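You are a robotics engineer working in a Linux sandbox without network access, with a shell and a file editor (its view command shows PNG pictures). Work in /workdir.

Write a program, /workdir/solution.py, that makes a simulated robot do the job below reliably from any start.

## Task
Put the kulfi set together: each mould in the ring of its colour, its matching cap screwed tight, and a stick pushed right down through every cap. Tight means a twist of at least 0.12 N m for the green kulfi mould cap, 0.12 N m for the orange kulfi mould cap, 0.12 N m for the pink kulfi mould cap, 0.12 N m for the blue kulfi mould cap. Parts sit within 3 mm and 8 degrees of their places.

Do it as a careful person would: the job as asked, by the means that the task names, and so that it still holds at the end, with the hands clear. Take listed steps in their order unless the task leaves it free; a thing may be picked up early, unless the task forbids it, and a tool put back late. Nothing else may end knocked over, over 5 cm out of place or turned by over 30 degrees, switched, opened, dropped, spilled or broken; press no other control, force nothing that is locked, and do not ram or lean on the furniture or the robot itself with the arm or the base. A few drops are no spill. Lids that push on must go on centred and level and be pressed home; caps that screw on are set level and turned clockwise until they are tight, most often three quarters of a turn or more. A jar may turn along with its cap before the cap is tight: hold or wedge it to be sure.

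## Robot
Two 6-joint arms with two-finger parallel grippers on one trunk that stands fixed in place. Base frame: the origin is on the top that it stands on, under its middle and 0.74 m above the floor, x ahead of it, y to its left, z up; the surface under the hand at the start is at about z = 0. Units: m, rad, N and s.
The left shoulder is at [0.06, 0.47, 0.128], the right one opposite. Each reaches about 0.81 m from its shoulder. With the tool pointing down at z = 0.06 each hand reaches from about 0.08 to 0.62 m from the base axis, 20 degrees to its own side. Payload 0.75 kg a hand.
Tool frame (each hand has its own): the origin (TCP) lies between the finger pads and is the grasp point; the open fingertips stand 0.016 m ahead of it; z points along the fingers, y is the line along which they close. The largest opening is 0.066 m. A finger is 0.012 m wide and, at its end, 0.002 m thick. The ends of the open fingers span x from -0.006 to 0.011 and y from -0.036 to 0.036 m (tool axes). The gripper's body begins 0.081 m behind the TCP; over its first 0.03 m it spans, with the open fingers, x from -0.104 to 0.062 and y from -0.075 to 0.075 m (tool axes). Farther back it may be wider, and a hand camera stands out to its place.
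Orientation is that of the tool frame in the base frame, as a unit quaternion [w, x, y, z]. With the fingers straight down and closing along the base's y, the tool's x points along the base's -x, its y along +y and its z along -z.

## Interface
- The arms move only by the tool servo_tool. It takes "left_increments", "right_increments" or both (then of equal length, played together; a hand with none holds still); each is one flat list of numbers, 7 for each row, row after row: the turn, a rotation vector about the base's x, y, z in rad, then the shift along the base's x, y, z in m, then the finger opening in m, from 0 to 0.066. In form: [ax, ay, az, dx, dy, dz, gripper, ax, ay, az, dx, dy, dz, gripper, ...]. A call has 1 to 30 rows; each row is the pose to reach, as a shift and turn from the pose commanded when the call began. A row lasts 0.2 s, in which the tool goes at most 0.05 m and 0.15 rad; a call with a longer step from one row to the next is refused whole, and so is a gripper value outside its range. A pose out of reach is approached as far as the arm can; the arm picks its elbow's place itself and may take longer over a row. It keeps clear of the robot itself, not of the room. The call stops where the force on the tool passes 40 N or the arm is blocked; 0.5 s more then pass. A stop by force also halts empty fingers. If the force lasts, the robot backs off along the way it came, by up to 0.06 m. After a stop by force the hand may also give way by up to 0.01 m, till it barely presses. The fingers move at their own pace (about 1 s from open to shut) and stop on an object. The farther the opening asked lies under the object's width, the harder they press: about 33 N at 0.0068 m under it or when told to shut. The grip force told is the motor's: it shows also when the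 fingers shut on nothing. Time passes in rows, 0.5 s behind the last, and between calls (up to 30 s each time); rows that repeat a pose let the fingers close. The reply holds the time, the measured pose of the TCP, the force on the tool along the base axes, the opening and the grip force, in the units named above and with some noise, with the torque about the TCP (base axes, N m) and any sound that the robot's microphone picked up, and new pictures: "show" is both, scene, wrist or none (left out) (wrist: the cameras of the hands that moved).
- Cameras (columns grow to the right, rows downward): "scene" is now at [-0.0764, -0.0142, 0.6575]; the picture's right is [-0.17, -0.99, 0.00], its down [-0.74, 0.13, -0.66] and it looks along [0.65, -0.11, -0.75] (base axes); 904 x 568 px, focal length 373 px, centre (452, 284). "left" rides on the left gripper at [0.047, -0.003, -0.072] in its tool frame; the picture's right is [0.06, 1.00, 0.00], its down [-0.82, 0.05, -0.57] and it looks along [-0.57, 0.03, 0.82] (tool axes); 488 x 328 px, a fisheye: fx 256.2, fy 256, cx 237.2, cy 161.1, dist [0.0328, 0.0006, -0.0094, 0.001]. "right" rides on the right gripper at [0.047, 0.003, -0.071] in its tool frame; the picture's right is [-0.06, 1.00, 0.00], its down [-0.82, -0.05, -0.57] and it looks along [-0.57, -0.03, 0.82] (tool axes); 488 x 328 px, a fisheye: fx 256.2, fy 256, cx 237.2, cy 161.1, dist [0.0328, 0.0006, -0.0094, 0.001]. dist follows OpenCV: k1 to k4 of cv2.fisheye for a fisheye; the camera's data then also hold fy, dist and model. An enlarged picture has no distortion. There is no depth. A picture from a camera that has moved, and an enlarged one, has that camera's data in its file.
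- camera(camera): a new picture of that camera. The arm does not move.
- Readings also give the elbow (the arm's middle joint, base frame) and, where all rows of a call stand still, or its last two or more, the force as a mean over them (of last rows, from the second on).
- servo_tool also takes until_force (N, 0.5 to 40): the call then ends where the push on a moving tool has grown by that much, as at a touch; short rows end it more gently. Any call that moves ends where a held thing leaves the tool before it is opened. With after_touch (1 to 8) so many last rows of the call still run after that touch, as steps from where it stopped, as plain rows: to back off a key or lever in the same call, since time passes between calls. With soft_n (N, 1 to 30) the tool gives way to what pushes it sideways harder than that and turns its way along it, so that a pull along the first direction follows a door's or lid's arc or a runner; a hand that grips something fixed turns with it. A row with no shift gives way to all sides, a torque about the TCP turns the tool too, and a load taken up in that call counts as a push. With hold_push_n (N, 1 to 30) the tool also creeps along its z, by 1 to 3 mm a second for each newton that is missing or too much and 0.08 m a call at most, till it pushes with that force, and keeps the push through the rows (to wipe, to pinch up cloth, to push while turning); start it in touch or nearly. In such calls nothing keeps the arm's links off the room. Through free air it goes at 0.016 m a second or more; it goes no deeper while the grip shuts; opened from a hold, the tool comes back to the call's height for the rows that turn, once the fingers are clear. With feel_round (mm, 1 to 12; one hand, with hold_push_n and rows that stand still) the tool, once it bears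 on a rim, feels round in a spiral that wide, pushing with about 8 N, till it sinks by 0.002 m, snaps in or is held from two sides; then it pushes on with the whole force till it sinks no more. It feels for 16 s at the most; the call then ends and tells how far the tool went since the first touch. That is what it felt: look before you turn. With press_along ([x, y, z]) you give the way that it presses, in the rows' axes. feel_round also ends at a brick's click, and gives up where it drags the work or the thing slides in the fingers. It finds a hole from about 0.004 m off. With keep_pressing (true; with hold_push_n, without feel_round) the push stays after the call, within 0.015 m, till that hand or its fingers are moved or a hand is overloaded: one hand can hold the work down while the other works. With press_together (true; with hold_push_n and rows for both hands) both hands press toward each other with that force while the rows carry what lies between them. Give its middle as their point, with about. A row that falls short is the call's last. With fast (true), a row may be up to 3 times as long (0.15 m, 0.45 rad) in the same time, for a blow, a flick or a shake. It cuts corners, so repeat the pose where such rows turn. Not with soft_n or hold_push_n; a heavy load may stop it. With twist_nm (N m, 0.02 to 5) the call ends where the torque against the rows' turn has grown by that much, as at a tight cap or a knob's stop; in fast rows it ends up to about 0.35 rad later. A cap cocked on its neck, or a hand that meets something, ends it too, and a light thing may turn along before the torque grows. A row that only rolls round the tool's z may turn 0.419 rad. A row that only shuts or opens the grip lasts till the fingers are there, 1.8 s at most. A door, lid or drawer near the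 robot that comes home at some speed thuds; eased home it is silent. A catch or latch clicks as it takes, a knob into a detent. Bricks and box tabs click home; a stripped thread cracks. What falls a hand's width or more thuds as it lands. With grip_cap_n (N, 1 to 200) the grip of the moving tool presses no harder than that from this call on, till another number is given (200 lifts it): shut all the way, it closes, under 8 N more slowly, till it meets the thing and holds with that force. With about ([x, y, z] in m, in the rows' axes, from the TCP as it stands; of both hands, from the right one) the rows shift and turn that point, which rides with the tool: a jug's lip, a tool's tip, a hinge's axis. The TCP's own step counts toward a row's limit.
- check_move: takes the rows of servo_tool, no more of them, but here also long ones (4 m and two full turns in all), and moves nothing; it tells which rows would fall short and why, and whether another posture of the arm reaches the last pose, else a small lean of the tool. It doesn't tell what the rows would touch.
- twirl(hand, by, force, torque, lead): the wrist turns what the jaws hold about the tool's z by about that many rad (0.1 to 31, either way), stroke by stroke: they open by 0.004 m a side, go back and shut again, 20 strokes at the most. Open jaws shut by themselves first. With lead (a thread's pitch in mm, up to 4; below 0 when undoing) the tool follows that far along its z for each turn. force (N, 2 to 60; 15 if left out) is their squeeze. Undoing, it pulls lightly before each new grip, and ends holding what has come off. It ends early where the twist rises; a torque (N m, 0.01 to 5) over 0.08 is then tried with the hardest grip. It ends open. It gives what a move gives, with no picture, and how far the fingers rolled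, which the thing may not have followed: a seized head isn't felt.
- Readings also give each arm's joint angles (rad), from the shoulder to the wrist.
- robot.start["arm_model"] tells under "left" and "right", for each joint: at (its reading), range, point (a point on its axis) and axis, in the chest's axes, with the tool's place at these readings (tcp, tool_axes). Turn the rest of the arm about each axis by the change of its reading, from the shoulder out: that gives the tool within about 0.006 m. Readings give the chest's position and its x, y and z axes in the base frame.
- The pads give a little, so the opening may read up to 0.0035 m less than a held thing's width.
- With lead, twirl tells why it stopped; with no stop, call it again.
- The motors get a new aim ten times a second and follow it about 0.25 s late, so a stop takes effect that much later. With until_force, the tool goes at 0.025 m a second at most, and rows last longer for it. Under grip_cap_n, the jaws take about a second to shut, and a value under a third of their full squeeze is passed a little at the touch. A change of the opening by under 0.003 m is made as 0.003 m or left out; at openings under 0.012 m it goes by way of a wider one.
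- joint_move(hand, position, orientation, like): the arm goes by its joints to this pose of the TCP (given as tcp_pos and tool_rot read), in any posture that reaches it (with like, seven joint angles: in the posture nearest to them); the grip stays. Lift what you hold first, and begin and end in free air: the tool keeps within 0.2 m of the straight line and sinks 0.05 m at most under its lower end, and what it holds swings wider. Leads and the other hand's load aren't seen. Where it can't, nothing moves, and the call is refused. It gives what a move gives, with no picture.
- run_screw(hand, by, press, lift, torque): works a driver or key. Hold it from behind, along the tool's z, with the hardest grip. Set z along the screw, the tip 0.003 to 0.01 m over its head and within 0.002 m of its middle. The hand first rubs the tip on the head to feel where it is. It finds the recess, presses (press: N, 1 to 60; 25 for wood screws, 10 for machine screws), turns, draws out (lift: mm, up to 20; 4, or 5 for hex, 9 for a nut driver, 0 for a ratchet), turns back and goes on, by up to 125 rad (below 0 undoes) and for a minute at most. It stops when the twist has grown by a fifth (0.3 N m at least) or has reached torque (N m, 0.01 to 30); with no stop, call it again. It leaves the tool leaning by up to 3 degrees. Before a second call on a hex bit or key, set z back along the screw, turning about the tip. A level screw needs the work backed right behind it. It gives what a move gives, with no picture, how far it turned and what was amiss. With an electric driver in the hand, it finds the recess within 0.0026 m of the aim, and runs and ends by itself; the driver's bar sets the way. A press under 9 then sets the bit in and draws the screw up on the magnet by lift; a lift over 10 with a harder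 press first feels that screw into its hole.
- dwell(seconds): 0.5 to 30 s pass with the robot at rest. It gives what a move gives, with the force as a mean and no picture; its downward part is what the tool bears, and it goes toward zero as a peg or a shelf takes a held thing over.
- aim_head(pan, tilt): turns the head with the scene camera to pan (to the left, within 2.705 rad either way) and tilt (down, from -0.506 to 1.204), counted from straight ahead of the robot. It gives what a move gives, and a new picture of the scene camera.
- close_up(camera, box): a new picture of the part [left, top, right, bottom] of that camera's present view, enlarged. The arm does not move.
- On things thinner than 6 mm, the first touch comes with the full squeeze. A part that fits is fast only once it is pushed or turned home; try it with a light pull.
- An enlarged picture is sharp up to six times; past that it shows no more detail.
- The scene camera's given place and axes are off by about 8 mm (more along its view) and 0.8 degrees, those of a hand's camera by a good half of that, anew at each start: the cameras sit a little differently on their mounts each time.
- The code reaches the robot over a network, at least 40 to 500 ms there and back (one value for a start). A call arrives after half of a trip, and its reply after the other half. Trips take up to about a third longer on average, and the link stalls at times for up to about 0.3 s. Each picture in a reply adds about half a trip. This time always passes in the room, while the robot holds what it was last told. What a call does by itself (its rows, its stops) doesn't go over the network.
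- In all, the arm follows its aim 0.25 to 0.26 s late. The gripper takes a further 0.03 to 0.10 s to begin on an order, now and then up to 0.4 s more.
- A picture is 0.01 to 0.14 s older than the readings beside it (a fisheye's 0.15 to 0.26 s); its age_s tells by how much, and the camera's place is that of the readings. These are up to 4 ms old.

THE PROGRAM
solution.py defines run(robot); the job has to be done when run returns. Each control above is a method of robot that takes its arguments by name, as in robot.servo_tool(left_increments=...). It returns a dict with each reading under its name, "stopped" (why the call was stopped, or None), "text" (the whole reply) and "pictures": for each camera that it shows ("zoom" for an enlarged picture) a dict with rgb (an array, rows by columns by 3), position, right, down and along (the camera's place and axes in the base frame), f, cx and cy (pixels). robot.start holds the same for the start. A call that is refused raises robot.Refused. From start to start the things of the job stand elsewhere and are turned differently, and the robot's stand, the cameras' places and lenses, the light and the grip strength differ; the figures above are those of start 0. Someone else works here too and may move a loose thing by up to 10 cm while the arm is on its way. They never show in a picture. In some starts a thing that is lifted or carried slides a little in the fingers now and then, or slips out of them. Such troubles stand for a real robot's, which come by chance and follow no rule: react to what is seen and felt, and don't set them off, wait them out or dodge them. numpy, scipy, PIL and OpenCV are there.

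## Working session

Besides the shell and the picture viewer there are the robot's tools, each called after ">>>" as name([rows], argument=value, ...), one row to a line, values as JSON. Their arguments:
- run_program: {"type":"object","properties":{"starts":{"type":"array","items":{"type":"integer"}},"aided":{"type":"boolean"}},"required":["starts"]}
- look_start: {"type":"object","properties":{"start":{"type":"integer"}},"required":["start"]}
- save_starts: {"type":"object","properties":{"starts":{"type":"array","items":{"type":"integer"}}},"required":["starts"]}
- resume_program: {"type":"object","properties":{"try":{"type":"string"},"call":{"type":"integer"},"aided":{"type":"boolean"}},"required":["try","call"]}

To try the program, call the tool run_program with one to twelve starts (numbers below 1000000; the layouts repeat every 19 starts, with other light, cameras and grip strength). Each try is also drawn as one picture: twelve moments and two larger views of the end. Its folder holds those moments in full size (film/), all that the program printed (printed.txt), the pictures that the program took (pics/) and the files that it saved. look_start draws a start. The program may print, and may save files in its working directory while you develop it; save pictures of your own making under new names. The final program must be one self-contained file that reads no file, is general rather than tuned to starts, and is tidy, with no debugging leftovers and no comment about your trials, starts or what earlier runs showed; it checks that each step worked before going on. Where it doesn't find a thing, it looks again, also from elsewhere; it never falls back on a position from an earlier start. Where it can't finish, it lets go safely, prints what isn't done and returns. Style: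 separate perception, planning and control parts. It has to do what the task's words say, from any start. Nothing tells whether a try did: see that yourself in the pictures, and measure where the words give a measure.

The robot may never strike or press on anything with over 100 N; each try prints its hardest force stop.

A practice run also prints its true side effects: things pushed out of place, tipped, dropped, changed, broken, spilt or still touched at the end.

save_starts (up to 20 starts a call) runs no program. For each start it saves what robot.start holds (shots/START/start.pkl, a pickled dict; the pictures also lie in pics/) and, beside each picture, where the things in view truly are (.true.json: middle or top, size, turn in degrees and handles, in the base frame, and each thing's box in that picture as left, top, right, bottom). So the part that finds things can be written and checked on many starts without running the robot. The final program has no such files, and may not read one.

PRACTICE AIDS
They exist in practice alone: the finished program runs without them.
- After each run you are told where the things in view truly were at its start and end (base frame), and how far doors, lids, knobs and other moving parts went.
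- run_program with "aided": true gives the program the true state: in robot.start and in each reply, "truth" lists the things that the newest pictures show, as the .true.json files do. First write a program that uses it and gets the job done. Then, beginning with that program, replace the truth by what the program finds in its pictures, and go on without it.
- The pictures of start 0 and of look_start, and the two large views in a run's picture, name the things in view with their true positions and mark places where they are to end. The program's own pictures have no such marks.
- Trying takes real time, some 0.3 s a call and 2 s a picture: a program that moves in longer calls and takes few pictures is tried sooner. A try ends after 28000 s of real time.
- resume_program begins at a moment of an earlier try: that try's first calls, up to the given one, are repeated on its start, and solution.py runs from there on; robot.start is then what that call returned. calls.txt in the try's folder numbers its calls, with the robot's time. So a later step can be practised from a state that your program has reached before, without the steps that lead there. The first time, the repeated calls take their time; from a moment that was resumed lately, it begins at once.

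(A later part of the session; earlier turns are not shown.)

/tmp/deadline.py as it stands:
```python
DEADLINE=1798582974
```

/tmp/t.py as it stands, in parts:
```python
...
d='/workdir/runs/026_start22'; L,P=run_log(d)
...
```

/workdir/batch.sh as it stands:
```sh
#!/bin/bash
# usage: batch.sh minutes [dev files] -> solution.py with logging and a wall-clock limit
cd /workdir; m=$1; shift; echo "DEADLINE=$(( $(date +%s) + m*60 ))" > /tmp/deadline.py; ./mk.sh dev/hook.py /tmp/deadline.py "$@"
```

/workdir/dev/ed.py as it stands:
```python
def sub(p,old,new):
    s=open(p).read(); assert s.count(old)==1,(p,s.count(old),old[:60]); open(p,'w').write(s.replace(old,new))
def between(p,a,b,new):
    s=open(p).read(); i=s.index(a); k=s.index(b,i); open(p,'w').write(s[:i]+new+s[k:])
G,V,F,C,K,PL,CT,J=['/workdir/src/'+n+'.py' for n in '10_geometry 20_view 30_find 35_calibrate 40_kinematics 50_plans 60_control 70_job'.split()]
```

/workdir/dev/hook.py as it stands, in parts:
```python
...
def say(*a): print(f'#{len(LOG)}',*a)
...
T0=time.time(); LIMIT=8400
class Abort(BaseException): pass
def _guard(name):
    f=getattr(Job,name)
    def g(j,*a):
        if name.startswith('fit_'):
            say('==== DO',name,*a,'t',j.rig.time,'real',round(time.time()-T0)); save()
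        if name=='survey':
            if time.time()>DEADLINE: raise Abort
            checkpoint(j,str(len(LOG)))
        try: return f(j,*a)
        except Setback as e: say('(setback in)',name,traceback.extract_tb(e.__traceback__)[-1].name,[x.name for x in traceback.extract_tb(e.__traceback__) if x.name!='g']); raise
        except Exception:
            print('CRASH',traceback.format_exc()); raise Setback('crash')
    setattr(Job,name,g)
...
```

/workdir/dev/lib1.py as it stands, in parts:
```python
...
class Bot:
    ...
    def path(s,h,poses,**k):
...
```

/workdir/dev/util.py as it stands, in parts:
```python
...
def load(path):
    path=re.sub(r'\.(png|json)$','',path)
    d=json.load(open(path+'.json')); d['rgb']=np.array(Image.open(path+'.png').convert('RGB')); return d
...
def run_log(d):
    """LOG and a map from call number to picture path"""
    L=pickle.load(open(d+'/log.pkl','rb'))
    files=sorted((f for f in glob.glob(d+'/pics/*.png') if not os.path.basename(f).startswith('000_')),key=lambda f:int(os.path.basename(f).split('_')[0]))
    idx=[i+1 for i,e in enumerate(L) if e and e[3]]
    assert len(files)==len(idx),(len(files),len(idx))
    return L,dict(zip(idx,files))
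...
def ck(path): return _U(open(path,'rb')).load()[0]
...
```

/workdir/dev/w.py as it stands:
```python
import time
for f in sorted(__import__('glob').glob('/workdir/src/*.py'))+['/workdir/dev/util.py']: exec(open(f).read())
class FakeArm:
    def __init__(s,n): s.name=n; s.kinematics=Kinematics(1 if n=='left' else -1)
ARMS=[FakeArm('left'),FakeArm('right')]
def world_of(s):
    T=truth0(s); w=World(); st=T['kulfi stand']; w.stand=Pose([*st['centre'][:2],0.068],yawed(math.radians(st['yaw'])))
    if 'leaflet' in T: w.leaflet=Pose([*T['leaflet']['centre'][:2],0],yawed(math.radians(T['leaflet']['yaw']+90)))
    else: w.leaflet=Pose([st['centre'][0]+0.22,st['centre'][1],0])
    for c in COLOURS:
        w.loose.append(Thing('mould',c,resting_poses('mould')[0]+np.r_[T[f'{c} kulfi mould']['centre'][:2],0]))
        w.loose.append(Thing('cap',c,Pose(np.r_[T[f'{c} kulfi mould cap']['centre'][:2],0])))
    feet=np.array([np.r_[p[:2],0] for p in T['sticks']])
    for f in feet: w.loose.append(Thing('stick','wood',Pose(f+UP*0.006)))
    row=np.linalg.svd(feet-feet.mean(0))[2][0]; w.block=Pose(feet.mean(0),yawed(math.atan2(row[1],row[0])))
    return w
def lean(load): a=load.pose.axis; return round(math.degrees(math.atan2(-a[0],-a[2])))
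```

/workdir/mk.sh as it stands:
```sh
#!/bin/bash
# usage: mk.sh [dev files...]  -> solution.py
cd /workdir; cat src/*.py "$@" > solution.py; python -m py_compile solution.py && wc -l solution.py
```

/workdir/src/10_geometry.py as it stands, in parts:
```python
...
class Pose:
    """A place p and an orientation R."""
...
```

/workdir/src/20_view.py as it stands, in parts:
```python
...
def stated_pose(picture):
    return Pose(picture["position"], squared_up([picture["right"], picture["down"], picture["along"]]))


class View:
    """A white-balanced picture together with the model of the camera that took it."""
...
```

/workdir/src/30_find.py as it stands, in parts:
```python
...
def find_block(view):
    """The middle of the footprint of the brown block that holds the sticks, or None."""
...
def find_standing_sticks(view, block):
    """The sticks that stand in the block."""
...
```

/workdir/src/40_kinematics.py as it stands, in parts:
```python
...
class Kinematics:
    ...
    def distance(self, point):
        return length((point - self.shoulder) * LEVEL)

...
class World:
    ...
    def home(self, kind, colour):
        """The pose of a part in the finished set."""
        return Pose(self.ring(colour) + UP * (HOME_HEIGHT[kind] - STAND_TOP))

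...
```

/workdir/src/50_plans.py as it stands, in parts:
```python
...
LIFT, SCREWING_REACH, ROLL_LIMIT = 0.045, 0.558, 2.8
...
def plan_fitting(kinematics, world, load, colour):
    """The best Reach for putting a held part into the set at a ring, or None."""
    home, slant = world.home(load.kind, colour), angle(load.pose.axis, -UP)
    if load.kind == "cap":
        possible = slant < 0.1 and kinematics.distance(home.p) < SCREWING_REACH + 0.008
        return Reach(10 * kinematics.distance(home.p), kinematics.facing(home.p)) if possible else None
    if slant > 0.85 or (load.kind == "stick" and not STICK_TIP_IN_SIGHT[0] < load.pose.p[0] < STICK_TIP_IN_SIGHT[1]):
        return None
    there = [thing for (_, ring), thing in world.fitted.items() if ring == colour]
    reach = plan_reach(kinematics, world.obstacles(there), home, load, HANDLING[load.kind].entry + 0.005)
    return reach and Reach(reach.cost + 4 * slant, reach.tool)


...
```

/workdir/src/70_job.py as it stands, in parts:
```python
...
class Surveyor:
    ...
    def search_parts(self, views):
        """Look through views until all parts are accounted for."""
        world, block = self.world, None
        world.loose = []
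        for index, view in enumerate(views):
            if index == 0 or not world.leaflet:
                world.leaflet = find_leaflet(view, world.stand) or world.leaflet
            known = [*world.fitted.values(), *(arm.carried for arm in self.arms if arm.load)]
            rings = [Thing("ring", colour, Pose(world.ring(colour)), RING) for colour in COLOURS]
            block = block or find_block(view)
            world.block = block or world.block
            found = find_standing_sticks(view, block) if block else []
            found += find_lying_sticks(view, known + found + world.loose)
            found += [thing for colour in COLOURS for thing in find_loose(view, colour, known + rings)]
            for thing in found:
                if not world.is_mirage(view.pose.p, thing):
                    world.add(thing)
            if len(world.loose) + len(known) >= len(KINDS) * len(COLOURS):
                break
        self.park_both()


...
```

```bash
cd /workdir; python - <<'E'
exec(open('dev/ed.py').read())
sub(PL,'''        possible = slant < 0.1 and kinematics.distance(home.p) < SCREWING_REACH + 0.008
''','''        is_nearer_arm = kinematics.side * home.p[1] >= 0
        possible = slant < 0.1 and kinematics.distance(home.p) < SCREWING_REACH + (0.025 if is_nearer_arm else 0.006)
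''')
sub(J,'found = find_standing_sticks(view, block) if block else []','found = find_standing_sticks(view, world.block) if world.block else []')
s=open('dev/hook.py').read()
s=s.replace("            if time.time()>DEADLINE: raise Abort\n","            if time.time()>DEADLINE or len(BAD)>=MAXBAD: raise Abort\n")
s=s.replace("        except Setback as e: say(","        except Setback as e: BAD.append(1); say(").replace("class Abort(BaseException): pass","class Abort(BaseException): pass\nBAD=[]; MAXBAD=6")
s=s.replace("print('CRASH',traceback.format_exc()); raise","print('CRASH',traceback.format_exc()); BAD.extend([1]*3); raise")
open('dev/hook.py','w').write(s)
E
./batch.sh 150; python /tmp/t.py 2>&1 | cut -c1-200 | tail -25
cat > /tmp/a.py <<'E'
exec(open('/workdir/dev/w.py').read())
from multiprocessing import Pool
def one(d):
    L,P=run_log(d); cks=sorted((int(os.path.basename(f)[3:-4]),f) for f in glob.glob(d+'/ck_*.pkl')); j=ck(cks[0][1]); res=[]
    for k in [k for k in P if 'scene' in P[k] and L[k-1][0]=='camera'][:7]:
        p=load(P[k]); v=View(p,stated_pose(p)@(j.rig.scene_mount if k>cks[0][0] else Pose()),j.rig.casts['scene']); b=find_block(v)
        res.append(b and (*(b.p[:2]*1e3).round().astype(int).tolist(),len(find_standing_sticks(v,b))))
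    return d[-11:],res
if __name__=='__main__':
    for r in Pool(2).map(one,sorted(glob.glob('/workdir/runs/02[67]_start*'))): print(*r)
E
python /tmp/a.py
```

```text
2160 solution.py
#260 checkpoint 260
#263   stand [368.8 -34.8  63.2] -96.8
#263   headopening 0.0203 score 0.63 [383.9  84.4 108.1] [0.8 0.  0. ]
#263   stack green {'mould': [0.8, 0.0, 0.0]}
#263   headopening 0.0203 score 0.56 [373.    3.3 107.5] [-0.6 -1.6  0. ]
#263   stack orange {'mould': [-0.6, -1.6, 0.0]}
#263   headopening 0.0203 score 0.53 [363.9 -74.9 106.9] [-0.2 -0.4  0. ]
#263   stack pink {'mould': [-0.2, -0.4, 0.0]}
#263   headopening 0.0203 score 0.58 [ 354.3 -154.1  106.3] [-0.2 -0.2  0. ]
#263   stack blue {'mould': [-0.2, -0.2, 0.0]}
#264 parts ['ws^248,-29', 'ws^240,-63', 'ws^222,-134', 'ws^230,-99', 'gc^177,104', 'oc^199,-374', 'pc^308,-305', 'bc^260,383'] done 4 fitted 4 leaflet [596. -32.   0.] [0.598, -0.026, 0.133] block [23
#264 ==== DO fit_cap green t 493.0 real 5
#268   see green cap OK moved [ 1.1  0.4 -3.9] turn 0.0 sup 0.13 share 0.99 err ([1.9, -0.9, -6.7], 'tilt', 0.1, 0)
#271   see green cap OK moved [0.  0.1 1.1] turn 0.1 sup 0.14 share 0.99 err ([2.0, -0.8, -5.6], 'tilt', 0.1, 0)
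#273 grasped left green cap pad [ 2.4 -0.  11.9] lean (0.2, -0.1) gap 0.0497 q [-1.25  0.31  1.92 -0.01  0.92  0.07] lead [ 2.6 -6.9 -2.2  0.6 -0.9 -3.2] est [ 0.2 -8.7 -9.3 -7.1 -2.1 -7.1]
#276   see green cap OK moved [ 0.  -0.2  2.1] turn 0.8 sup 0.13 share 0.98 err ([1.7, -1.3, -4.5], 'tilt', 0.8, 0)
#276   in hand left green cap pad [ 2.2 -0.   9.8] lean (0.3, -0.9) gap 0.0497
#281   see green cap OK moved [-0.3 -0.  -0.3] turn 1.4 sup 0.13 share 0.99 err ([0.8, -6.4, -5.9], 'tilt', 0.9, 1)
#281   in hand left green cap pad [ 2.1  0.3 10.1] lean (-0.5, 0.2) gap 0.0497
#281   ring green OK shift [ 0.9 -0.3  1.4] sup 0.124 38.0 38 0.0
#281   opening 0.0203 score 0.55 [384.4  84.5 109.6] [0.4 0.4 0. ]
#288   ring green OK shift [ 0.9 -0.3  1.4] sup 0.124 38.0 38 0.0
#302   trim 23.2
#302 (setback in) fit_cap centre_cap ['fit_cap', 'start_cap', 'centre_cap']
setback the green cap does not come over its mould
026_start20 [(150, -73, 4), (150, -73, 4), (141, -80, 4), (141, -80, 4), (140, -80, 4), (140, -80, 4), (141, -80, 4)]
026_start22 [(232, -59, 4), (232, -59, 4), (234, -77, 4), (234, -77, 4), (234, -77, 4), (234, -77, 4), (234, -77, 4)]
026_start25 [(158, -79, 4), (158, -79, 4), (165, -84, 4), (165, -84, 4), (165, -84, 4), (165, -84, 4), (165, -84, 4)]
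026_start27 [(241, -24, 4), (242, -24, 4), (235, -24, 4), (235, -24, 4), (235, -24, 4), (235, -25, 4), (235, -24, 4)]
026_start31 [(98, 10, 4), (98, 10, 4), (111, 12, 4), (111, 12, 4), (115, 20, 4), (115, 20, 4), (115, 20, 4)]
026_start33 [(210, -27, 4), (210, -27, 4), (215, -32, 4), (215, -32, 4), (215, -33, 4), (215, -33, 4), (215, -33, 4)]
026_start34 [(135, -158, 4), (135, -158, 4), (126, -159, 4), (126, -159, 4), (125, -160, 4), (126, -159, 4), (126, -159, 4)]
026_start37 [(141, -47, 4), (141, -47, 4), (135, -46, 4), (135, -46, 4), (135, -46, 4), (135, -46, 4), (135, -46, 4)]
026_start38 [(166, -43, 4), (166, -44, 4), (165, -46, 4), (165, -46, 4), (165, -46, 4), (165, -45, 4), (165, -46, 4)]
026_start47 [(198, -194, 4), (198, -194, 4), (202, -198, 4), (202, -198, 4), (202, -198, 4), (202, -198, 4), (202, -198, 4)]
026_start55 [(226, -78, 4), (226, -78, 4), (226, -75, 4), (224, -79, 4), (220, -78, 4), (220, -78, 4), (220, -78, 4)]
026_start59 [(198, 26, 4), (198, 26, 4), (196, 22, 4), (196, 22, 4), (196, 22, 4), (196, 22, 4), (196, 22, 4)]
027_start19 [(173, -41, 4), (173, -41, 4), (169, -48, 4), (169, -48, 4), (168, -48, 4), (168, -47, 4), (169, -48, 4)]
027_start21 [(215, 33, 4), (216, 33, 4), (199, 27, 4), (199, 27, 4), (199, 27, 4), (199, 27, 4), (199, 27, 4)]
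027_start23 [(192, -20, 4), (192, -20, 4), (187, -23, 4), (198, -20, 4), (199, -31, 4), (199, -31, 4), (199, -30, 4)]
027_start29 [(195, -77, 4), (195, -77, 4), (186, -83, 4), (186, -83, 4), (186, -83, 4), (186, -83, 4), (186, -83, 4)]
027_start30 [(154, -76, 4), (154, -76, 4), (158, -76, 4), (158, -76, 4), (158, -76, 4), (158, -76, 4), (158, -76, 4)]
027_start32 [(163, -38, 4), (163, -38, 4), (160, -44, 4), (160, -44, 4), (160, -44, 4), (160, -44, 4), (160, -44, 4)]
027_start35 [(234, -100, 4), (234, -100, 4), (217, -107, 4), (216, -107, 4), (217, -107, 4), (217, -107, 4), (216, -107, 4)]
027_start36 [(241, -62, 4), (241, -62, 4), (230, -51, 4), (245, -76, 4), (222, -80, 4), (222, -80, 4), (222, -80, 4)]
027_start56 [(143, -27, 4), (142, -27, 4), (139, -45, 4), (139, -45, 4), (139, -45, 4), (139, -45, 4), (139, -45, 4)]
027_start63 [(180, -82, 4), (180, -82, 4), (174, -84, 4), (174, -84, 4), (174, -84, 4), (174, -84, 4), (174, -84, 4)]
027_start65 [(243, -39, 4), (243, -39, 4), (249, -40, 4), (231, -31, 4), (235, -33, 4), (230, -27, 4), (231, -30, 4)]
027_start66 [(204, -196, 4), (204, -196, 4), (209, -201, 4), (209, -201, 4), (209, -201, 4), (209, -201, 4), (209, -201, 4)]
```

```bash
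cd /workdir
./batch.sh 150
```

```text
2160 solution.py
```

>>> run_program(starts=[80,81,82,83,84,85,86,87,89,90,92,93], aided=true)

```text
start 80: the program ran to its end; ended at 1314 s after 774 calls; force stops 1, the hardest at 40 N; side effects: none; picture: runs/028_start80/film.png
truly, at the start (base frame, m): kulfi stand middle [0.392, -0.071, 0.034], turned -74.0 degrees; green kulfi mould middle [0.483, -0.316, 0.051], turned -87.0 degrees; kulfi stick middle [0.184, 0.02, 0.079], turned -74.0 degrees; orange kulfi mould middle [0.37, 0.183, 0.051], turned -112.0 degrees; kulfi stick middle [0.194, -0.015, 0.079], turned -74.0 degrees; pink kulfi mould middle [0.441, 0.325, 0.051], turned -109.0 degrees; kulfi stick middle [0.204, -0.049, 0.079], turned -74.0 degrees; blue kulfi mould middle [0.405, -0.342, 0.051], turned -116.0 degrees; kulfi stick middle [0.214, -0.084, 0.079], turned -74.0 degrees; green kulfi mould cap middle [0.15, 0.154, 0.01], turned 162.0 degrees; orange kulfi mould cap middle [0.336, -0.488, 0.01], turned -67.0 degrees; pink kulfi mould cap middle [0.236, -0.379, 0.01], turned 59.0 degrees; blue kulfi mould cap middle [0.265, 0.339, 0.01], turned 111.0 degrees; stick block middle [0.196, -0.031, 0.018], turned -74.0 degrees; leaflet middle [0.648, 0.018, 0.133], turned -85.0 degrees
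truly, at the end (base frame, m): kulfi stand middle [0.393, -0.071, 0.034], turned -74.0 degrees; green kulfi mould middle [0.36, 0.045, 0.061], turned -82.0 degrees; kulfi stick middle [0.36, 0.045, 0.087], turned -19.0 degrees; orange kulfi mould middle [0.381, -0.031, 0.061], turned 80.0 degrees; kulfi stick middle [0.425, -0.188, 0.087], turned -104.0 degrees; pink kulfi mould middle [0.404, -0.109, 0.061], turned -101.0 degrees; kulfi stick middle [0.404, -0.109, 0.087], turned -78.0 degrees; blue kulfi mould middle [0.426, -0.188, 0.061], turned 160.0 degrees; kulfi stick middle [0.38, -0.032, 0.087], turned -108.0 degrees; green kulfi mould cap middle [0.36, 0.045, 0.111], turned 63.0 degrees; orange kulfi mould cap middle [0.381, -0.031, 0.111], turned 26.0 degrees; pink kulfi mould cap middle [0.404, -0.109, 0.111], turned 84.0 degrees; blue kulfi mould cap middle [0.426, -0.188, 0.111], turned 44.0 degrees
............................................................................................................................................................................................................................................................................................................................................................................................................................................................................................................................................................................................................................................................................................................................................................................................................................................................................................................................................................................................................................................................................................................................................................................................................................................................................................................................................................................................................................................................................................................................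.......................................................................................................................................................................................................................................................................................................................................................................................................................................................................................................................................................................................................................................................................................................................................................................................................................................................................................................................................................................................................................................................................

start 81: the program ran to its end; ended at 1206 s after 750 calls; force stops 0; side effects: none; picture: runs/028_start81/film.png
truly, at the start (base frame, m): kulfi stand middle [0.296, 0.008, 0.034], turned -98.0 degrees; green kulfi mould middle [0.337, -0.23, 0.051], turned -69.0 degrees; kulfi stick middle [0.168, 0.107, 0.079], turned -86.0 degrees; orange kulfi mould middle [0.355, 0.271, 0.051], turned -89.0 degrees; kulfi stick middle [0.171, 0.072, 0.079], turned -86.0 degrees; pink kulfi mould middle [0.302, 0.364, 0.051], turned -88.0 degrees; kulfi stick middle [0.173, 0.036, 0.079], turned -86.0 degrees; blue kulfi mould middle [0.396, -0.329, 0.051], turned -85.0 degrees; kulfi stick middle [0.176, 0.0, 0.079], turned -86.0 degrees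; green kulfi mould cap middle [0.101, 0.217, 0.01], turned -108.0 degrees; orange kulfi mould cap middle [0.282, -0.386, 0.01], turned -142.0 degrees; pink kulfi mould cap middle [0.172, -0.257, 0.01], turned 9.0 degrees; blue kulfi mould cap middle [0.243, 0.266, 0.01], turned 8.0 degrees
truly, at the end (base frame, m): kulfi stand middle [0.296, 0.008, 0.034], turned -98.0 degrees; green kulfi mould middle [0.314, 0.127, 0.061], turned -109.0 degrees; kulfi stick middle [0.313, 0.127, 0.087], turned -86.0 degrees; orange kulfi mould middle [0.3, 0.049, 0.061], turned 117.0 degrees; kulfi stick middle [0.3, 0.049, 0.087], turned -33.0 degrees; pink kulfi mould middle [0.291, -0.03, 0.061], turned 28.0 degrees; kulfi stick middle [0.278, -0.113, 0.087], turned -109.0 degrees; blue kulfi mould middle [0.279, -0.112, 0.061], turned 128.0 degrees; kulfi stick middle [0.291, -0.03, 0.087], turned 140.0 degrees; green kulfi mould cap middle [0.314, 0.127, 0.111], turned -32.0 degrees; orange kulfi mould cap middle [0.3, 0.049, 0.111], turned -134.0 degrees; pink kulfi mould cap middle [0.291, -0.03, 0.111], turned 1.0 degrees; blue kulfi mould cap middle [0.279, -0.112, 0.111], turned 124.0 degrees
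................................................................................................................................................................................................................................................................................................................................................................................................................................................................................................................................................................................................................................................................................................................................................................................................................................................................................................................................................................................................................................................................................................................................................................................................................................................................................................................................................................................................................................................................................................................................................................................................................................................................................................................................................................................................................................................................................................................................................................................................................................................................................................................................................................................................................................................................................................................................................................................................................................................................................................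...................................................................................................

start 82: the program ran to its end; ended at 1229 s after 763 calls; force stops 0; side effects: none; picture: runs/028_start82/film.png
truly, at the start (base frame, m): kulfi stand middle [0.38, -0.125, 0.034], turned 66.0 degrees; green kulfi mould middle [0.354, -0.351, 0.051], turned -78.0 degrees; kulfi stick middle [0.181, -0.031, 0.079], turned -93.0 degrees; orange kulfi mould middle [0.377, 0.158, 0.051], turned -64.0 degrees; kulfi stick middle [0.179, -0.067, 0.079], turned -93.0 degrees; pink kulfi mould middle [0.406, 0.25, 0.051], turned -111.0 degrees; kulfi stick middle [0.178, -0.102, 0.079], turned -93.0 degrees; blue kulfi mould middle [0.351, -0.473, 0.051], turned -63.0 degrees; kulfi stick middle [0.176, -0.138, 0.079], turned -93.0 degrees; green kulfi mould cap middle [0.171, 0.115, 0.01], turned -134.0 degrees; orange kulfi mould cap middle [0.197, -0.454, 0.01], turned -11.0 degrees; pink kulfi mould cap middle [0.126, -0.221, 0.01], turned 178.0 degrees; blue kulfi mould cap middle [0.261, 0.174, 0.01], turned -139.0 degrees; stick block middle [0.177, -0.083, 0.018], turned -93.0 degrees; leaflet middle [0.614, -0.1, 0.133], turned -90.0 degrees
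truly, at the end (base frame, m): kulfi stand middle [0.362, -0.146, 0.034], turned 65.0 degrees; green kulfi mould middle [0.311, -0.255, 0.061], turned -78.0 degrees; kulfi stick middle [0.411, -0.038, 0.087], turned -113.0 degrees; orange kulfi mould middle [0.344, -0.182, 0.061], turned -150.0 degrees; kulfi stick middle [0.379, -0.111, 0.087], turned -97.0 degrees; pink kulfi mould middle [0.378, -0.111, 0.061], turned 75.0 degrees; kulfi stick middle [0.343, -0.183, 0.087], turned -164.0 degrees; blue kulfi mould middle [0.411, -0.038, 0.061], turned -155.0 degrees; kulfi stick middle [0.311, -0.255, 0.087], turned -108.0 degrees; green kulfi mould cap middle [0.311, -0.255, 0.111], turned -139.0 degrees; orange kulfi mould cap middle [0.344, -0.182, 0.111], turned 13.0 degrees; pink kulfi mould cap middle [0.378, -0.111, 0.111], turned 140.0 degrees; blue kulfi mould cap middle [0.411, -0.038, 0.111], turned -101.0 degrees
...............................................................................................................................................................................................................................................................................................................................................................................................................................................................................................................................................................................................................................................................................................................................................................................................................................................................................................................................................................................................................................................................................................................................................................................................................................................................................................................................................................................................................................................................................................................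....................................................................................................................................................................................................................................................................................................................................................................................................................................................................................................................................................................................................................................................................................................................................................................................................................................................................................................................................................................................................................................................................................

start 83: the program ran to its end; ended at 1347 s after 714 calls; force stops 0; side effects: none; picture: runs/028_start83/film.png
truly, at the start (base frame, m): kulfi stand middle [0.349, -0.055, 0.034], turned -91.0 degrees; green kulfi mould middle [0.428, -0.276, 0.051], turned -106.0 degrees; kulfi stick middle [0.216, -0.045, 0.079], turned -84.0 degrees; orange kulfi mould middle [0.461, 0.208, 0.051], turned -76.0 degrees; kulfi stick middle [0.22, -0.081, 0.079], turned -84.0 degrees; pink kulfi mould middle [0.428, 0.334, 0.051], turned -90.0 degrees; kulfi stick middle [0.223, -0.117, 0.079], turned -84.0 degrees; blue kulfi mould middle [0.543, -0.329, 0.051], turned -52.0 degrees; kulfi stick middle [0.227, -0.152, 0.079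], turned -84.0 degrees; green kulfi mould cap middle [0.373, 0.206, 0.01], turned 4.0 degrees; orange kulfi mould cap middle [0.305, -0.401, 0.01], turned 157.0 degrees; pink kulfi mould cap middle [0.2, -0.266, 0.01], turned 55.0 degrees; blue kulfi mould cap middle [0.251, 0.343, 0.01], turned 7.0 degrees; stick block middle [0.219, -0.097, 0.018], turned -84.0 degrees; leaflet middle [0.599, -0.051, 0.133], turned -88.0 degrees
truly, at the end (base frame, m): kulfi stand middle [0.346, -0.058, 0.034], turned -91.0 degrees; green kulfi mould middle [0.347, 0.063, 0.061], turned 165.0 degrees; kulfi stick middle [0.346, 0.063, 0.087], turned -85.0 degrees; orange kulfi mould middle [0.346, -0.017, 0.061], turned 78.0 degrees; kulfi stick middle [0.344, -0.179, 0.087], turned -99.0 degrees; pink kulfi mould middle [0.346, -0.099, 0.061], turned -144.0 degrees; kulfi stick middle [0.344, -0.099, 0.087], turned -48.0 degrees; blue kulfi mould middle [0.345, -0.179, 0.061], turned 133.0 degrees; kulfi stick middle [0.346, -0.018, 0.087], turned -83.0 degrees; green kulfi mould cap middle [0.347, 0.063, 0.111], turned -164.0 degrees; orange kulfi mould cap middle [0.346, -0.017, 0.111], turned -66.0 degrees; pink kulfi mould cap middle [0.346, -0.099, 0.111], turned 37.0 degrees; blue kulfi mould cap middle [0.345, -0.179, 0.111], turned -29.0 degrees; stick block middle [0.22, -0.1, 0.018], turned -83.0 degrees
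................................................................................................................................................................................................................................................................................................................................................................................................................................................................................................................................................................................................................................................................................................................................................................................................................................................................................................................................................................................................................................................................................................................................................................................................................................................................................................................................................................................................................................................................................................................................................................................................................................................................................................................................................................................................................................................................................................................................................................................................................................................................................................................................................................................................................................................................................................................................................................................................................................................................................................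...................................................................................................

start 84: the program ran to its end; ended at 1500 s after 795 calls; force stops 0; side effects: none; picture: runs/028_start84/film.png
truly, at the start (base frame, m): kulfi stand middle [0.429, -0.084, 0.034], turned -108.0 degrees; green kulfi mould middle [0.332, -0.343, 0.051], turned -67.0 degrees; kulfi stick middle [0.26, 0.016, 0.079], turned -117.0 degrees; orange kulfi mould middle [0.376, 0.159, 0.051], turned -101.0 degrees; kulfi stick middle [0.243, -0.016, 0.079], turned -117.0 degrees; pink kulfi mould middle [0.427, 0.244, 0.051], turned -59.0 degrees; kulfi stick middle [0.227, -0.048, 0.079], turned -117.0 degrees; blue kulfi mould middle [0.387, -0.433, 0.051], turned -93.0 degrees; kulfi stick middle [0.21, -0.08, 0.079], turned -117.0 degrees; green kulfi mould cap middle [0.178, 0.117, 0.01], turned 172.0 degrees; orange kulfi mould cap middle [0.294, -0.442, 0.01], turned 59.0 degrees; pink kulfi mould cap middle [0.213, -0.17, 0.01], turned 139.0 degrees; blue kulfi mould cap middle [0.152, 0.275, 0.01], turned 175.0 degrees; stick block middle [0.234, -0.03, 0.018], turned -117.0 degrees; leaflet middle [0.657, -0.1, 0.133], turned -90.0 degrees
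truly, at the end (base frame, m): kulfi stand middle [0.402, -0.071, 0.034], turned -97.0 degrees; green kulfi mould middle [0.418, 0.05, 0.061], turned 101.0 degrees; kulfi stick middle [0.418, 0.051, 0.087], turned -88.0 degrees; orange kulfi mould middle [0.407, -0.032, 0.061], turned -173.0 degrees; kulfi stick middle [0.385, -0.189, 0.087], turned -142.0 degrees; pink kulfi mould middle [0.397, -0.11, 0.061], turned 21.0 degrees; kulfi stick middle [0.397, -0.111, 0.087], turned -174.0 degrees; blue kulfi mould middle [0.386, -0.189, 0.061], turned 61.0 degrees; kulfi stick middle [0.407, -0.033, 0.087], turned -164.0 degrees; green kulfi mould cap middle [0.418, 0.05, 0.111], turned 135.0 degrees; orange kulfi mould cap middle [0.407, -0.032, 0.111], turned -62.0 degrees; pink kulfi mould cap middle [0.397, -0.11, 0.111], turned 110.0 degrees; blue kulfi mould cap middle [0.386, -0.189, 0.111], turned 104.0 degrees
........................................................................................................................................................................................................................................................................................................................................................................................................................................................................................................................................................................................................................................................................................................................................................................................................................................................................................................................................................................................................................................................................................................................................................................................................................................................................................................................................................................................................................................................................................................................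...........................................................................................................................................................................................................................................................................................................................................................................................................................................................................................................................................................................................................................................................................................................................................................................................................................................................................................................................................................................................................................................................................

start 85: the program ran to its end; ended at 1270 s after 705 calls; force stops 0; side effects: none; picture: runs/028_start85/film.png
truly, at the start (base frame, m): kulfi stand middle [0.344, -0.114, 0.034], turned -97.0 degrees; green kulfi mould middle [0.326, -0.342, 0.051], turned -80.0 degrees; kulfi stick middle [0.219, -0.148, 0.079], turned -92.0 degrees; orange kulfi mould middle [0.411, 0.158, 0.051], turned -113.0 degrees; kulfi stick middle [0.218, -0.184, 0.079], turned -92.0 degrees; pink kulfi mould middle [0.386, 0.284, 0.051], turned -102.0 degrees; kulfi stick middle [0.217, -0.22, 0.079], turned -92.0 degrees; blue kulfi mould middle [0.4, -0.41, 0.051], turned -97.0 degrees; kulfi stick middle [0.216, -0.256, 0.079], turned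 -92.0 degrees; green kulfi mould cap middle [0.152, 0.148, 0.01], turned -155.0 degrees; orange kulfi mould cap middle [0.314, -0.47, 0.01], turned 28.0 degrees; pink kulfi mould cap middle [0.084, -0.23, 0.01], turned -87.0 degrees; blue kulfi mould cap middle [0.312, 0.212, 0.01], turned -107.0 degrees; stick block middle [0.215, -0.2, 0.018], turned -92.0 degrees; leaflet middle [0.573, -0.233, 0.133], turned -98.0 degrees
truly, at the end (base frame, m): kulfi stand middle [0.344, -0.113, 0.034], turned -97.0 degrees; green kulfi mould middle [0.358, 0.005, 0.061], turned -112.0 degrees; kulfi stick middle [0.33, -0.232, 0.087], turned -110.0 degrees; orange kulfi mould middle [0.348, -0.076, 0.061], turned 101.0 degrees; kulfi stick middle [0.337, -0.154, 0.087], turned -92.0 degrees; pink kulfi mould middle [0.338, -0.154, 0.061], turned -132.0 degrees; kulfi stick middle [0.348, -0.076, 0.087], turned -46.0 degrees; blue kulfi mould middle [0.33, -0.232, 0.061], turned -43.0 degrees; kulfi stick middle [0.358, 0.004, 0.087], turned -85.0 degrees; green kulfi mould cap middle [0.358, 0.005, 0.111], turned -101.0 degrees; orange kulfi mould cap middle [0.348, -0.076, 0.111], turned 133.0 degrees; pink kulfi mould cap middle [0.338, -0.154, 0.111], turned -132.0 degrees; blue kulfi mould cap middle [0.33, -0.232, 0.111], turned -120.0 degrees; stick block middle [0.216, -0.201, 0.018], turned -91.0 degrees; leaflet middle [0.573, -0.233, 0.133], turned -98.0 degrees
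................................................................................................................................................................................................................................................................................................................................................................................................................................................................................................................................................................................................................................................................................................................................................................................................................................................................................................................................................................................................................................................................................................................................................................................................................................................................................................................................................................................................................................................................................................................................................................................................................................................................................................................................................................................................................................................................................................................................................................................................................................................................................................................................................................................................................................................................................................................................................................................................................................................................................................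...................................................................................................

start 86: the program ran to its end; ended at 1234 s after 773 calls; force stops 0; side effects: none; picture: runs/028_start86/film.png
truly, at the start (base frame, m): kulfi stand middle [0.295, -0.119, 0.034], turned -89.0 degrees; green kulfi mould middle [0.432, -0.286, 0.051], turned -57.0 degrees; kulfi stick middle [0.19, -0.03, 0.079], turned -92.0 degrees; orange kulfi mould middle [0.403, 0.158, 0.051], turned -115.0 degrees; kulfi stick middle [0.188, -0.066, 0.079], turned -92.0 degrees; pink kulfi mould middle [0.358, 0.272, 0.051], turned -81.0 degrees; kulfi stick middle [0.187, -0.102, 0.079], turned -92.0 degrees; blue kulfi mould middle [0.408, -0.389, 0.051], turned -78.0 degrees; kulfi stick middle [0.186, -0.138, 0.079], turned -92.0 degrees; green kulfi mould cap middle [0.169, 0.135, 0.01], turned 94.0 degrees; orange kulfi mould cap middle [0.21, -0.46, 0.01], turned 178.0 degrees; pink kulfi mould cap middle [0.171, -0.304, 0.01], turned -154.0 degrees; blue kulfi mould cap middle [0.14, 0.254, 0.01], turned -16.0 degrees; stick block middle [0.186, -0.082, 0.018], turned -92.0 degrees; leaflet middle [0.6, 0.004, 0.133], turned -92.0 degrees
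truly, at the end (base frame, m): kulfi stand middle [0.295, -0.119, 0.034], turned -89.0 degrees; green kulfi mould middle [0.293, 0.001, 0.061], turned -104.0 degrees; kulfi stick middle [0.293, -0.082, 0.087], turned -123.0 degrees; orange kulfi mould middle [0.293, -0.081, 0.061], turned 2.0 degrees; kulfi stick middle [0.298, -0.24, 0.087], turned -174.0 degrees; pink kulfi mould middle [0.294, -0.16, 0.061], turned -162.0 degrees; kulfi stick middle [0.293, -0.16, 0.087], turned -98.0 degrees; blue kulfi mould middle [0.298, -0.239, 0.061], turned -159.0 degrees; kulfi stick middle [0.292, 0.001, 0.087], turned -78.0 degrees; green kulfi mould cap middle [0.293, 0.001, 0.111], turned 8.0 degrees; orange kulfi mould cap middle [0.293, -0.081, 0.111], turned 150.0 degrees; pink kulfi mould cap middle [0.294, -0.16, 0.111], turned -173.0 degrees; blue kulfi mould cap middle [0.298, -0.239, 0.111], turned -116.0 degrees
.......................................................................................................................................................................................................................................................................................................................................................................................................................................................................................................................................................................................................................................................................................................................................................................................................................................................................................................................................................................................................................................................................................................................................................................................................................................................................................................................................................................................................................................................................................................................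............................................................................................................................................................................................................................................................................................................................................................................................................................................................................................................................................................................................................................................................................................................................................................................................................................................................................................................................................................................................................................................................................

start 87: the program ran to its end; ended at 1149 s after 705 calls; force stops 0; side effects: none; picture: runs/028_start87/film.png
truly, at the start (base frame, m): kulfi stand middle [0.346, -0.108, 0.034], turned -99.0 degrees; green kulfi mould middle [0.379, -0.336, 0.051], turned -90.0 degrees; kulfi stick middle [0.162, -0.021, 0.079], turned -94.0 degrees; orange kulfi mould middle [0.428, 0.138, 0.051], turned -59.0 degrees; kulfi stick middle [0.16, -0.057, 0.079], turned -94.0 degrees; pink kulfi mould middle [0.389, 0.214, 0.051], turned -101.0 degrees; kulfi stick middle [0.158, -0.093, 0.079], turned -94.0 degrees; blue kulfi mould middle [0.384, -0.444, 0.051], turned -51.0 degrees; kulfi stick middle [0.155, -0.129, 0.079], turned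 -94.0 degrees; green kulfi mould cap middle [0.268, 0.12, 0.01], turned -92.0 degrees; orange kulfi mould cap middle [0.253, -0.452, 0.01], turned 101.0 degrees; pink kulfi mould cap middle [0.208, -0.324, 0.01], turned 136.0 degrees; blue kulfi mould cap middle [0.23, 0.318, 0.01], turned -52.0 degrees; leaflet middle [0.567, -0.138, 0.133], turned -92.0 degrees; stick block middle [0.157, -0.073, 0.018], turned -94.0 degrees
truly, at the end (base frame, m): kulfi stand middle [0.345, -0.106, 0.034], turned -98.0 degrees; green kulfi mould middle [0.363, 0.011, 0.061], turned -38.0 degrees; kulfi stick middle [0.327, -0.225, 0.087], turned -136.0 degrees; orange kulfi mould middle [0.351, -0.065, 0.061], turned 14.0 degrees; kulfi stick middle [0.338, -0.147, 0.087], turned -97.0 degrees; pink kulfi mould middle [0.338, -0.147, 0.061], turned 172.0 degrees; kulfi stick middle [0.351, -0.066, 0.087], turned -91.0 degrees; blue kulfi mould middle [0.327, -0.224, 0.061], turned -154.0 degrees; kulfi stick middle [0.363, 0.01, 0.087], turned -83.0 degrees; green kulfi mould cap middle [0.363, 0.011, 0.111], turned 44.0 degrees; orange kulfi mould cap middle [0.351, -0.065, 0.111], turned -145.0 degrees; pink kulfi mould cap middle [0.338, -0.147, 0.111], turned 60.0 degrees; blue kulfi mould cap middle [0.327, -0.224, 0.111], turned -154.0 degrees
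................................................................................................................................................................................................................................................................................................................................................................................................................................................................................................................................................................................................................................................................................................................................................................................................................................................................................................................................................................................................................................................................................................................................................................................................................................................................................................................................................................................................................................................................................................................................................................................................................................................................................................................................................................................................................................................................................................................................................................................................................................................................................................................................................................................................................................................................................................................................................................................................................................................................................................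...................................................................................................

start 89: the program ran to its end; ended at 1218 s after 746 calls; force stops 0; side effects: none; picture: runs/028_start89/film.png
truly, at the start (base frame, m): kulfi stand middle [0.339, -0.061, 0.034], turned -76.0 degrees; green kulfi mould middle [0.347, -0.289, 0.051], turned -89.0 degrees; kulfi stick middle [0.176, 0.008, 0.079], turned -103.0 degrees; orange kulfi mould middle [0.408, 0.168, 0.051], turned -73.0 degrees; kulfi stick middle [0.168, -0.027, 0.079], turned -103.0 degrees; pink kulfi mould middle [0.412, 0.305, 0.051], turned -62.0 degrees; kulfi stick middle [0.16, -0.062, 0.079], turned -103.0 degrees; blue kulfi mould middle [0.463, -0.375, 0.051], turned -74.0 degrees; kulfi stick middle [0.152, -0.097, 0.079], turned -103.0 degrees; green kulfi mould cap middle [0.125, 0.165, 0.01], turned -68.0 degrees; orange kulfi mould cap middle [0.312, -0.526, 0.01], turned 158.0 degrees; pink kulfi mould cap middle [0.118, -0.264, 0.01], turned -115.0 degrees; blue kulfi mould cap middle [0.231, 0.277, 0.01], turned 22.0 degrees; stick block middle [0.162, -0.042, 0.018], turned -103.0 degrees; leaflet middle [0.58, -0.057, 0.133], turned -86.0 degrees
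truly, at the end (base frame, m): kulfi stand middle [0.339, -0.062, 0.034], turned -76.0 degrees; green kulfi mould middle [0.31, 0.056, 0.061], turned 165.0 degrees; kulfi stick middle [0.31, 0.057, 0.087], turned -97.0 degrees; orange kulfi mould middle [0.33, -0.023, 0.061], turned -2.0 degrees; kulfi stick middle [0.367, -0.178, 0.087], turned -132.0 degrees; pink kulfi mould middle [0.348, -0.1, 0.061], turned -171.0 degrees; kulfi stick middle [0.348, -0.101, 0.087], turned -156.0 degrees; blue kulfi mould middle [0.367, -0.178, 0.061], turned 20.0 degrees; kulfi stick middle [0.33, -0.024, 0.087], turned -89.0 degrees; green kulfi mould cap middle [0.31, 0.056, 0.111], turned -92.0 degrees; orange kulfi mould cap middle [0.33, -0.023, 0.111], turned -25.0 degrees; pink kulfi mould cap middle [0.348, -0.1, 0.111], turned -149.0 degrees; blue kulfi mould cap middle [0.367, -0.178, 0.111], turned -177.0 degrees
.............................................................................................................................................................................................................................................................................................................................................................................................................................................................................................................................................................................................................................................................................................................................................................................................................................................................................................................................................................................................................................................................................................................................................................................................................................................................................................................................................................................................................................................................................................................................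......................................................................................................................................................................................................................................................................................................................................................................................................................................................................................................................................................................................................................................................................................................................................................................................................................................................................................................................................................................................................................................................................

start 90: the program ran to its end; ended at 1355 s after 793 calls; force stops 0; side effects: none; picture: runs/028_start90/film.png
truly, at the start (base frame, m): kulfi stand middle [0.386, -0.109, 0.034], turned -98.0 degrees; green kulfi mould middle [0.44, -0.34, 0.051], turned -123.0 degrees; kulfi stick middle [0.201, 0.024, 0.079], turned -78.0 degrees; orange kulfi mould middle [0.302, 0.123, 0.051], turned -104.0 degrees; kulfi stick middle [0.208, -0.011, 0.079], turned -78.0 degrees; pink kulfi mould middle [0.312, 0.255, 0.051], turned -94.0 degrees; kulfi stick middle [0.216, -0.046, 0.079], turned -78.0 degrees; blue kulfi mould middle [0.431, -0.444, 0.051], turned -74.0 degrees; kulfi stick middle [0.223, -0.082, 0.079], turned -78.0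 degrees; green kulfi mould cap middle [0.214, 0.14, 0.01], turned 64.0 degrees; orange kulfi mould cap middle [0.314, -0.493, 0.01], turned -131.0 degrees; pink kulfi mould cap middle [0.162, -0.239, 0.01], turned 4.0 degrees; blue kulfi mould cap middle [0.236, 0.276, 0.01], turned 30.0 degrees; stick block middle [0.21, -0.027, 0.018], turned -78.0 degrees; leaflet middle [0.61, -0.085, 0.133], turned -90.0 degrees
truly, at the end (base frame, m): kulfi stand middle [0.373, -0.099, 0.034], turned -93.0 degrees; green kulfi mould middle [0.38, 0.021, 0.061], turned -34.0 degrees; kulfi stick middle [0.379, 0.021, 0.087], turned -26.0 degrees; orange kulfi mould middle [0.374, -0.059, 0.061], turned -16.0 degrees; kulfi stick middle [0.365, -0.219, 0.087], turned -108.0 degrees; pink kulfi mould middle [0.37, -0.138, 0.061], turned 105.0 degrees; kulfi stick middle [0.37, -0.139, 0.087], turned -99.0 degrees; blue kulfi mould middle [0.366, -0.219, 0.061], turned 96.0 degrees; kulfi stick middle [0.373, -0.059, 0.087], turned -96.0 degrees; green kulfi mould cap middle [0.38, 0.021, 0.111], turned -164.0 degrees; orange kulfi mould cap middle [0.374, -0.059, 0.111], turned -89.0 degrees; pink kulfi mould cap middle [0.37, -0.138, 0.111], turned -111.0 degrees; blue kulfi mould cap middle [0.366, -0.219, 0.111], turned -37.0 degrees
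................................................................................................................................................................................................................................................................................................................................................................................................................................................................................................................................................................................................................................................................................................................................................................................................................................................................................................................................................................................................................................................................................................................................................................................................................................................................................................................................................................................................................................................................................................................................................................................................................................................................................................................................................................................................................................................................................................................................................................................................................................................................................................................................................................................................................................................................................................................................................................................................................................................................................................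...................................................................................................

start 92: the program ran to its end; ended at 1363 s after 692 calls; force stops 0; side effects: none; picture: runs/028_start92/film.png
truly, at the start (base frame, m): kulfi stand middle [0.362, -0.053, 0.034], turned -93.0 degrees; green kulfi mould middle [0.382, -0.298, 0.051], turned -103.0 degrees; kulfi stick middle [0.235, -0.057, 0.079], turned -108.0 degrees; orange kulfi mould middle [0.495, 0.184, 0.051], turned -111.0 degrees; kulfi stick middle [0.224, -0.092, 0.079], turned -108.0 degrees; pink kulfi mould middle [0.433, 0.33, 0.051], turned -64.0 degrees; kulfi stick middle [0.212, -0.126, 0.079], turned -108.0 degrees; blue kulfi mould middle [0.457, -0.382, 0.051], turned -93.0 degrees; kulfi stick middle [0.201, -0.16, 0.079], turned -108.0 degrees; green kulfi mould cap middle [0.235, 0.159, 0.01], turned 74.0 degrees; orange kulfi mould cap middle [0.389, -0.457, 0.01], turned -103.0 degrees; pink kulfi mould cap middle [0.159, -0.36, 0.01], turned -116.0 degrees; blue kulfi mould cap middle [0.18, 0.255, 0.01], turned -16.0 degrees; stick block middle [0.217, -0.106, 0.018], turned -108.0 degrees; leaflet middle [0.579, -0.101, 0.133], turned -81.0 degrees
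truly, at the end (base frame, m): kulfi stand middle [0.362, -0.053, 0.034], turned -93.0 degrees; green kulfi mould middle [0.366, 0.068, 0.061], turned -125.0 degrees; kulfi stick middle [0.366, 0.068, 0.087], turned -90.0 degrees; orange kulfi mould middle [0.363, -0.014, 0.061], turned -12.0 degrees; kulfi stick middle [0.223, -0.094, 0.079], turned -108.0 degrees; pink kulfi mould middle [0.361, -0.094, 0.061], turned 172.0 degrees; kulfi stick middle [0.354, -0.174, 0.087], turned -95.0 degrees; blue kulfi mould middle [0.355, -0.174, 0.061], turned -53.0 degrees; kulfi stick middle [0.362, -0.015, 0.087], turned -91.0 degrees; green kulfi mould cap middle [0.366, 0.068, 0.111], turned 84.0 degrees; orange kulfi mould cap middle [0.363, -0.014, 0.111], turned -52.0 degrees; pink kulfi mould cap middle [0.159, -0.36, 0.01], turned -116.0 degrees; blue kulfi mould cap middle [0.355, -0.174, 0.111], turned 111.0 degrees; stick block middle [0.216, -0.109, 0.018], turned -108.0 degrees
....................................................................................................................................................................................................................................................................................................................................................................................................................................................................................................................................................................................................................................................................................................................................................................................................................................................................................................................................................................................................................................................................................................................................................................................................................................................................................................................................................................................................................................................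...............................................................................................................................................................................................................................................................................................................................................................................................................................................................................................................................................................................................................................................................................................................................................................................................................................................................................................................................................................................................................................................................................................................................................

start 93: the program ran to its end; ended at 1208 s after 721 calls; force stops 0; side effects: none; picture: runs/028_start93/film.png
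truly, at the start (base frame, m): kulfi stand middle [0.377, -0.054, 0.034], turned -100.0 degrees; green kulfi mould middle [0.395, -0.29, 0.051], turned -121.0 degrees; kulfi stick middle [0.226, -0.028, 0.079], turned -92.0 degrees; orange kulfi mould middle [0.451, 0.215, 0.051], turned -122.0 degrees; kulfi stick middle [0.225, -0.064, 0.079], turned -92.0 degrees; pink kulfi mould middle [0.419, 0.295, 0.051], turned -103.0 degrees; kulfi stick middle [0.224, -0.1, 0.079], turned -92.0 degrees; blue kulfi mould middle [0.443, -0.381, 0.051], turned -54.0 degrees; kulfi stick middle [0.223, -0.136, 0.079], turned -92.0 degrees; green kulfi mould cap middle [0.245, 0.212, 0.01], turned -104.0 degrees; orange kulfi mould cap middle [0.183, -0.374, 0.01], turned -136.0 degrees; pink kulfi mould cap middle [0.232, -0.209, 0.01], turned -46.0 degrees; blue kulfi mould cap middle [0.313, 0.292, 0.01], turned -15.0 degrees; stick block middle [0.223, -0.08, 0.018], turned -92.0 degrees; leaflet middle [0.625, -0.102, 0.133], turned -80.0 degrees
truly, at the end (base frame, m): kulfi stand middle [0.378, -0.054, 0.034], turned -101.0 degrees; green kulfi mould middle [0.4, 0.064, 0.061], turned 45.0 degrees; kulfi stick middle [0.401, 0.065, 0.087], turned -82.0 degrees; orange kulfi mould middle [0.384, -0.016, 0.061], turned -8.0 degrees; kulfi stick middle [0.225, -0.066, 0.079], turned -92.0 degrees; pink kulfi mould middle [0.369, -0.094, 0.061], turned 78.0 degrees; kulfi stick middle [0.353, -0.174, 0.087], turned -102.0 degrees; blue kulfi mould middle [0.354, -0.173, 0.061], turned 44.0 degrees; kulfi stick middle [0.369, -0.095, 0.087], turned -101.0 degrees; green kulfi mould cap middle [0.4, 0.064, 0.111], turned -121.0 degrees; orange kulfi mould cap middle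 [0.183, -0.374, 0.01], turned -136.0 degrees; pink kulfi mould cap middle [0.369, -0.094, 0.111], turned -27.0 degrees; blue kulfi mould cap middle [0.354, -0.173, 0.111], turned -110.0 degrees
.............................................................................................................................................................................................................................................................................................................................................................................................................................................................................................................................................................................................................................................................................................................................................................................................................................................................................................................................................................................................................................................................................................................................................................................................................................................................................................................................................................................................................................................................................................................................................................................................................................................................................................................................................................................................................................................................................................................................................................................................................................................................................................................................................................................................................................................................................................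......................................................................................................................................................................................................................................................................................................
```

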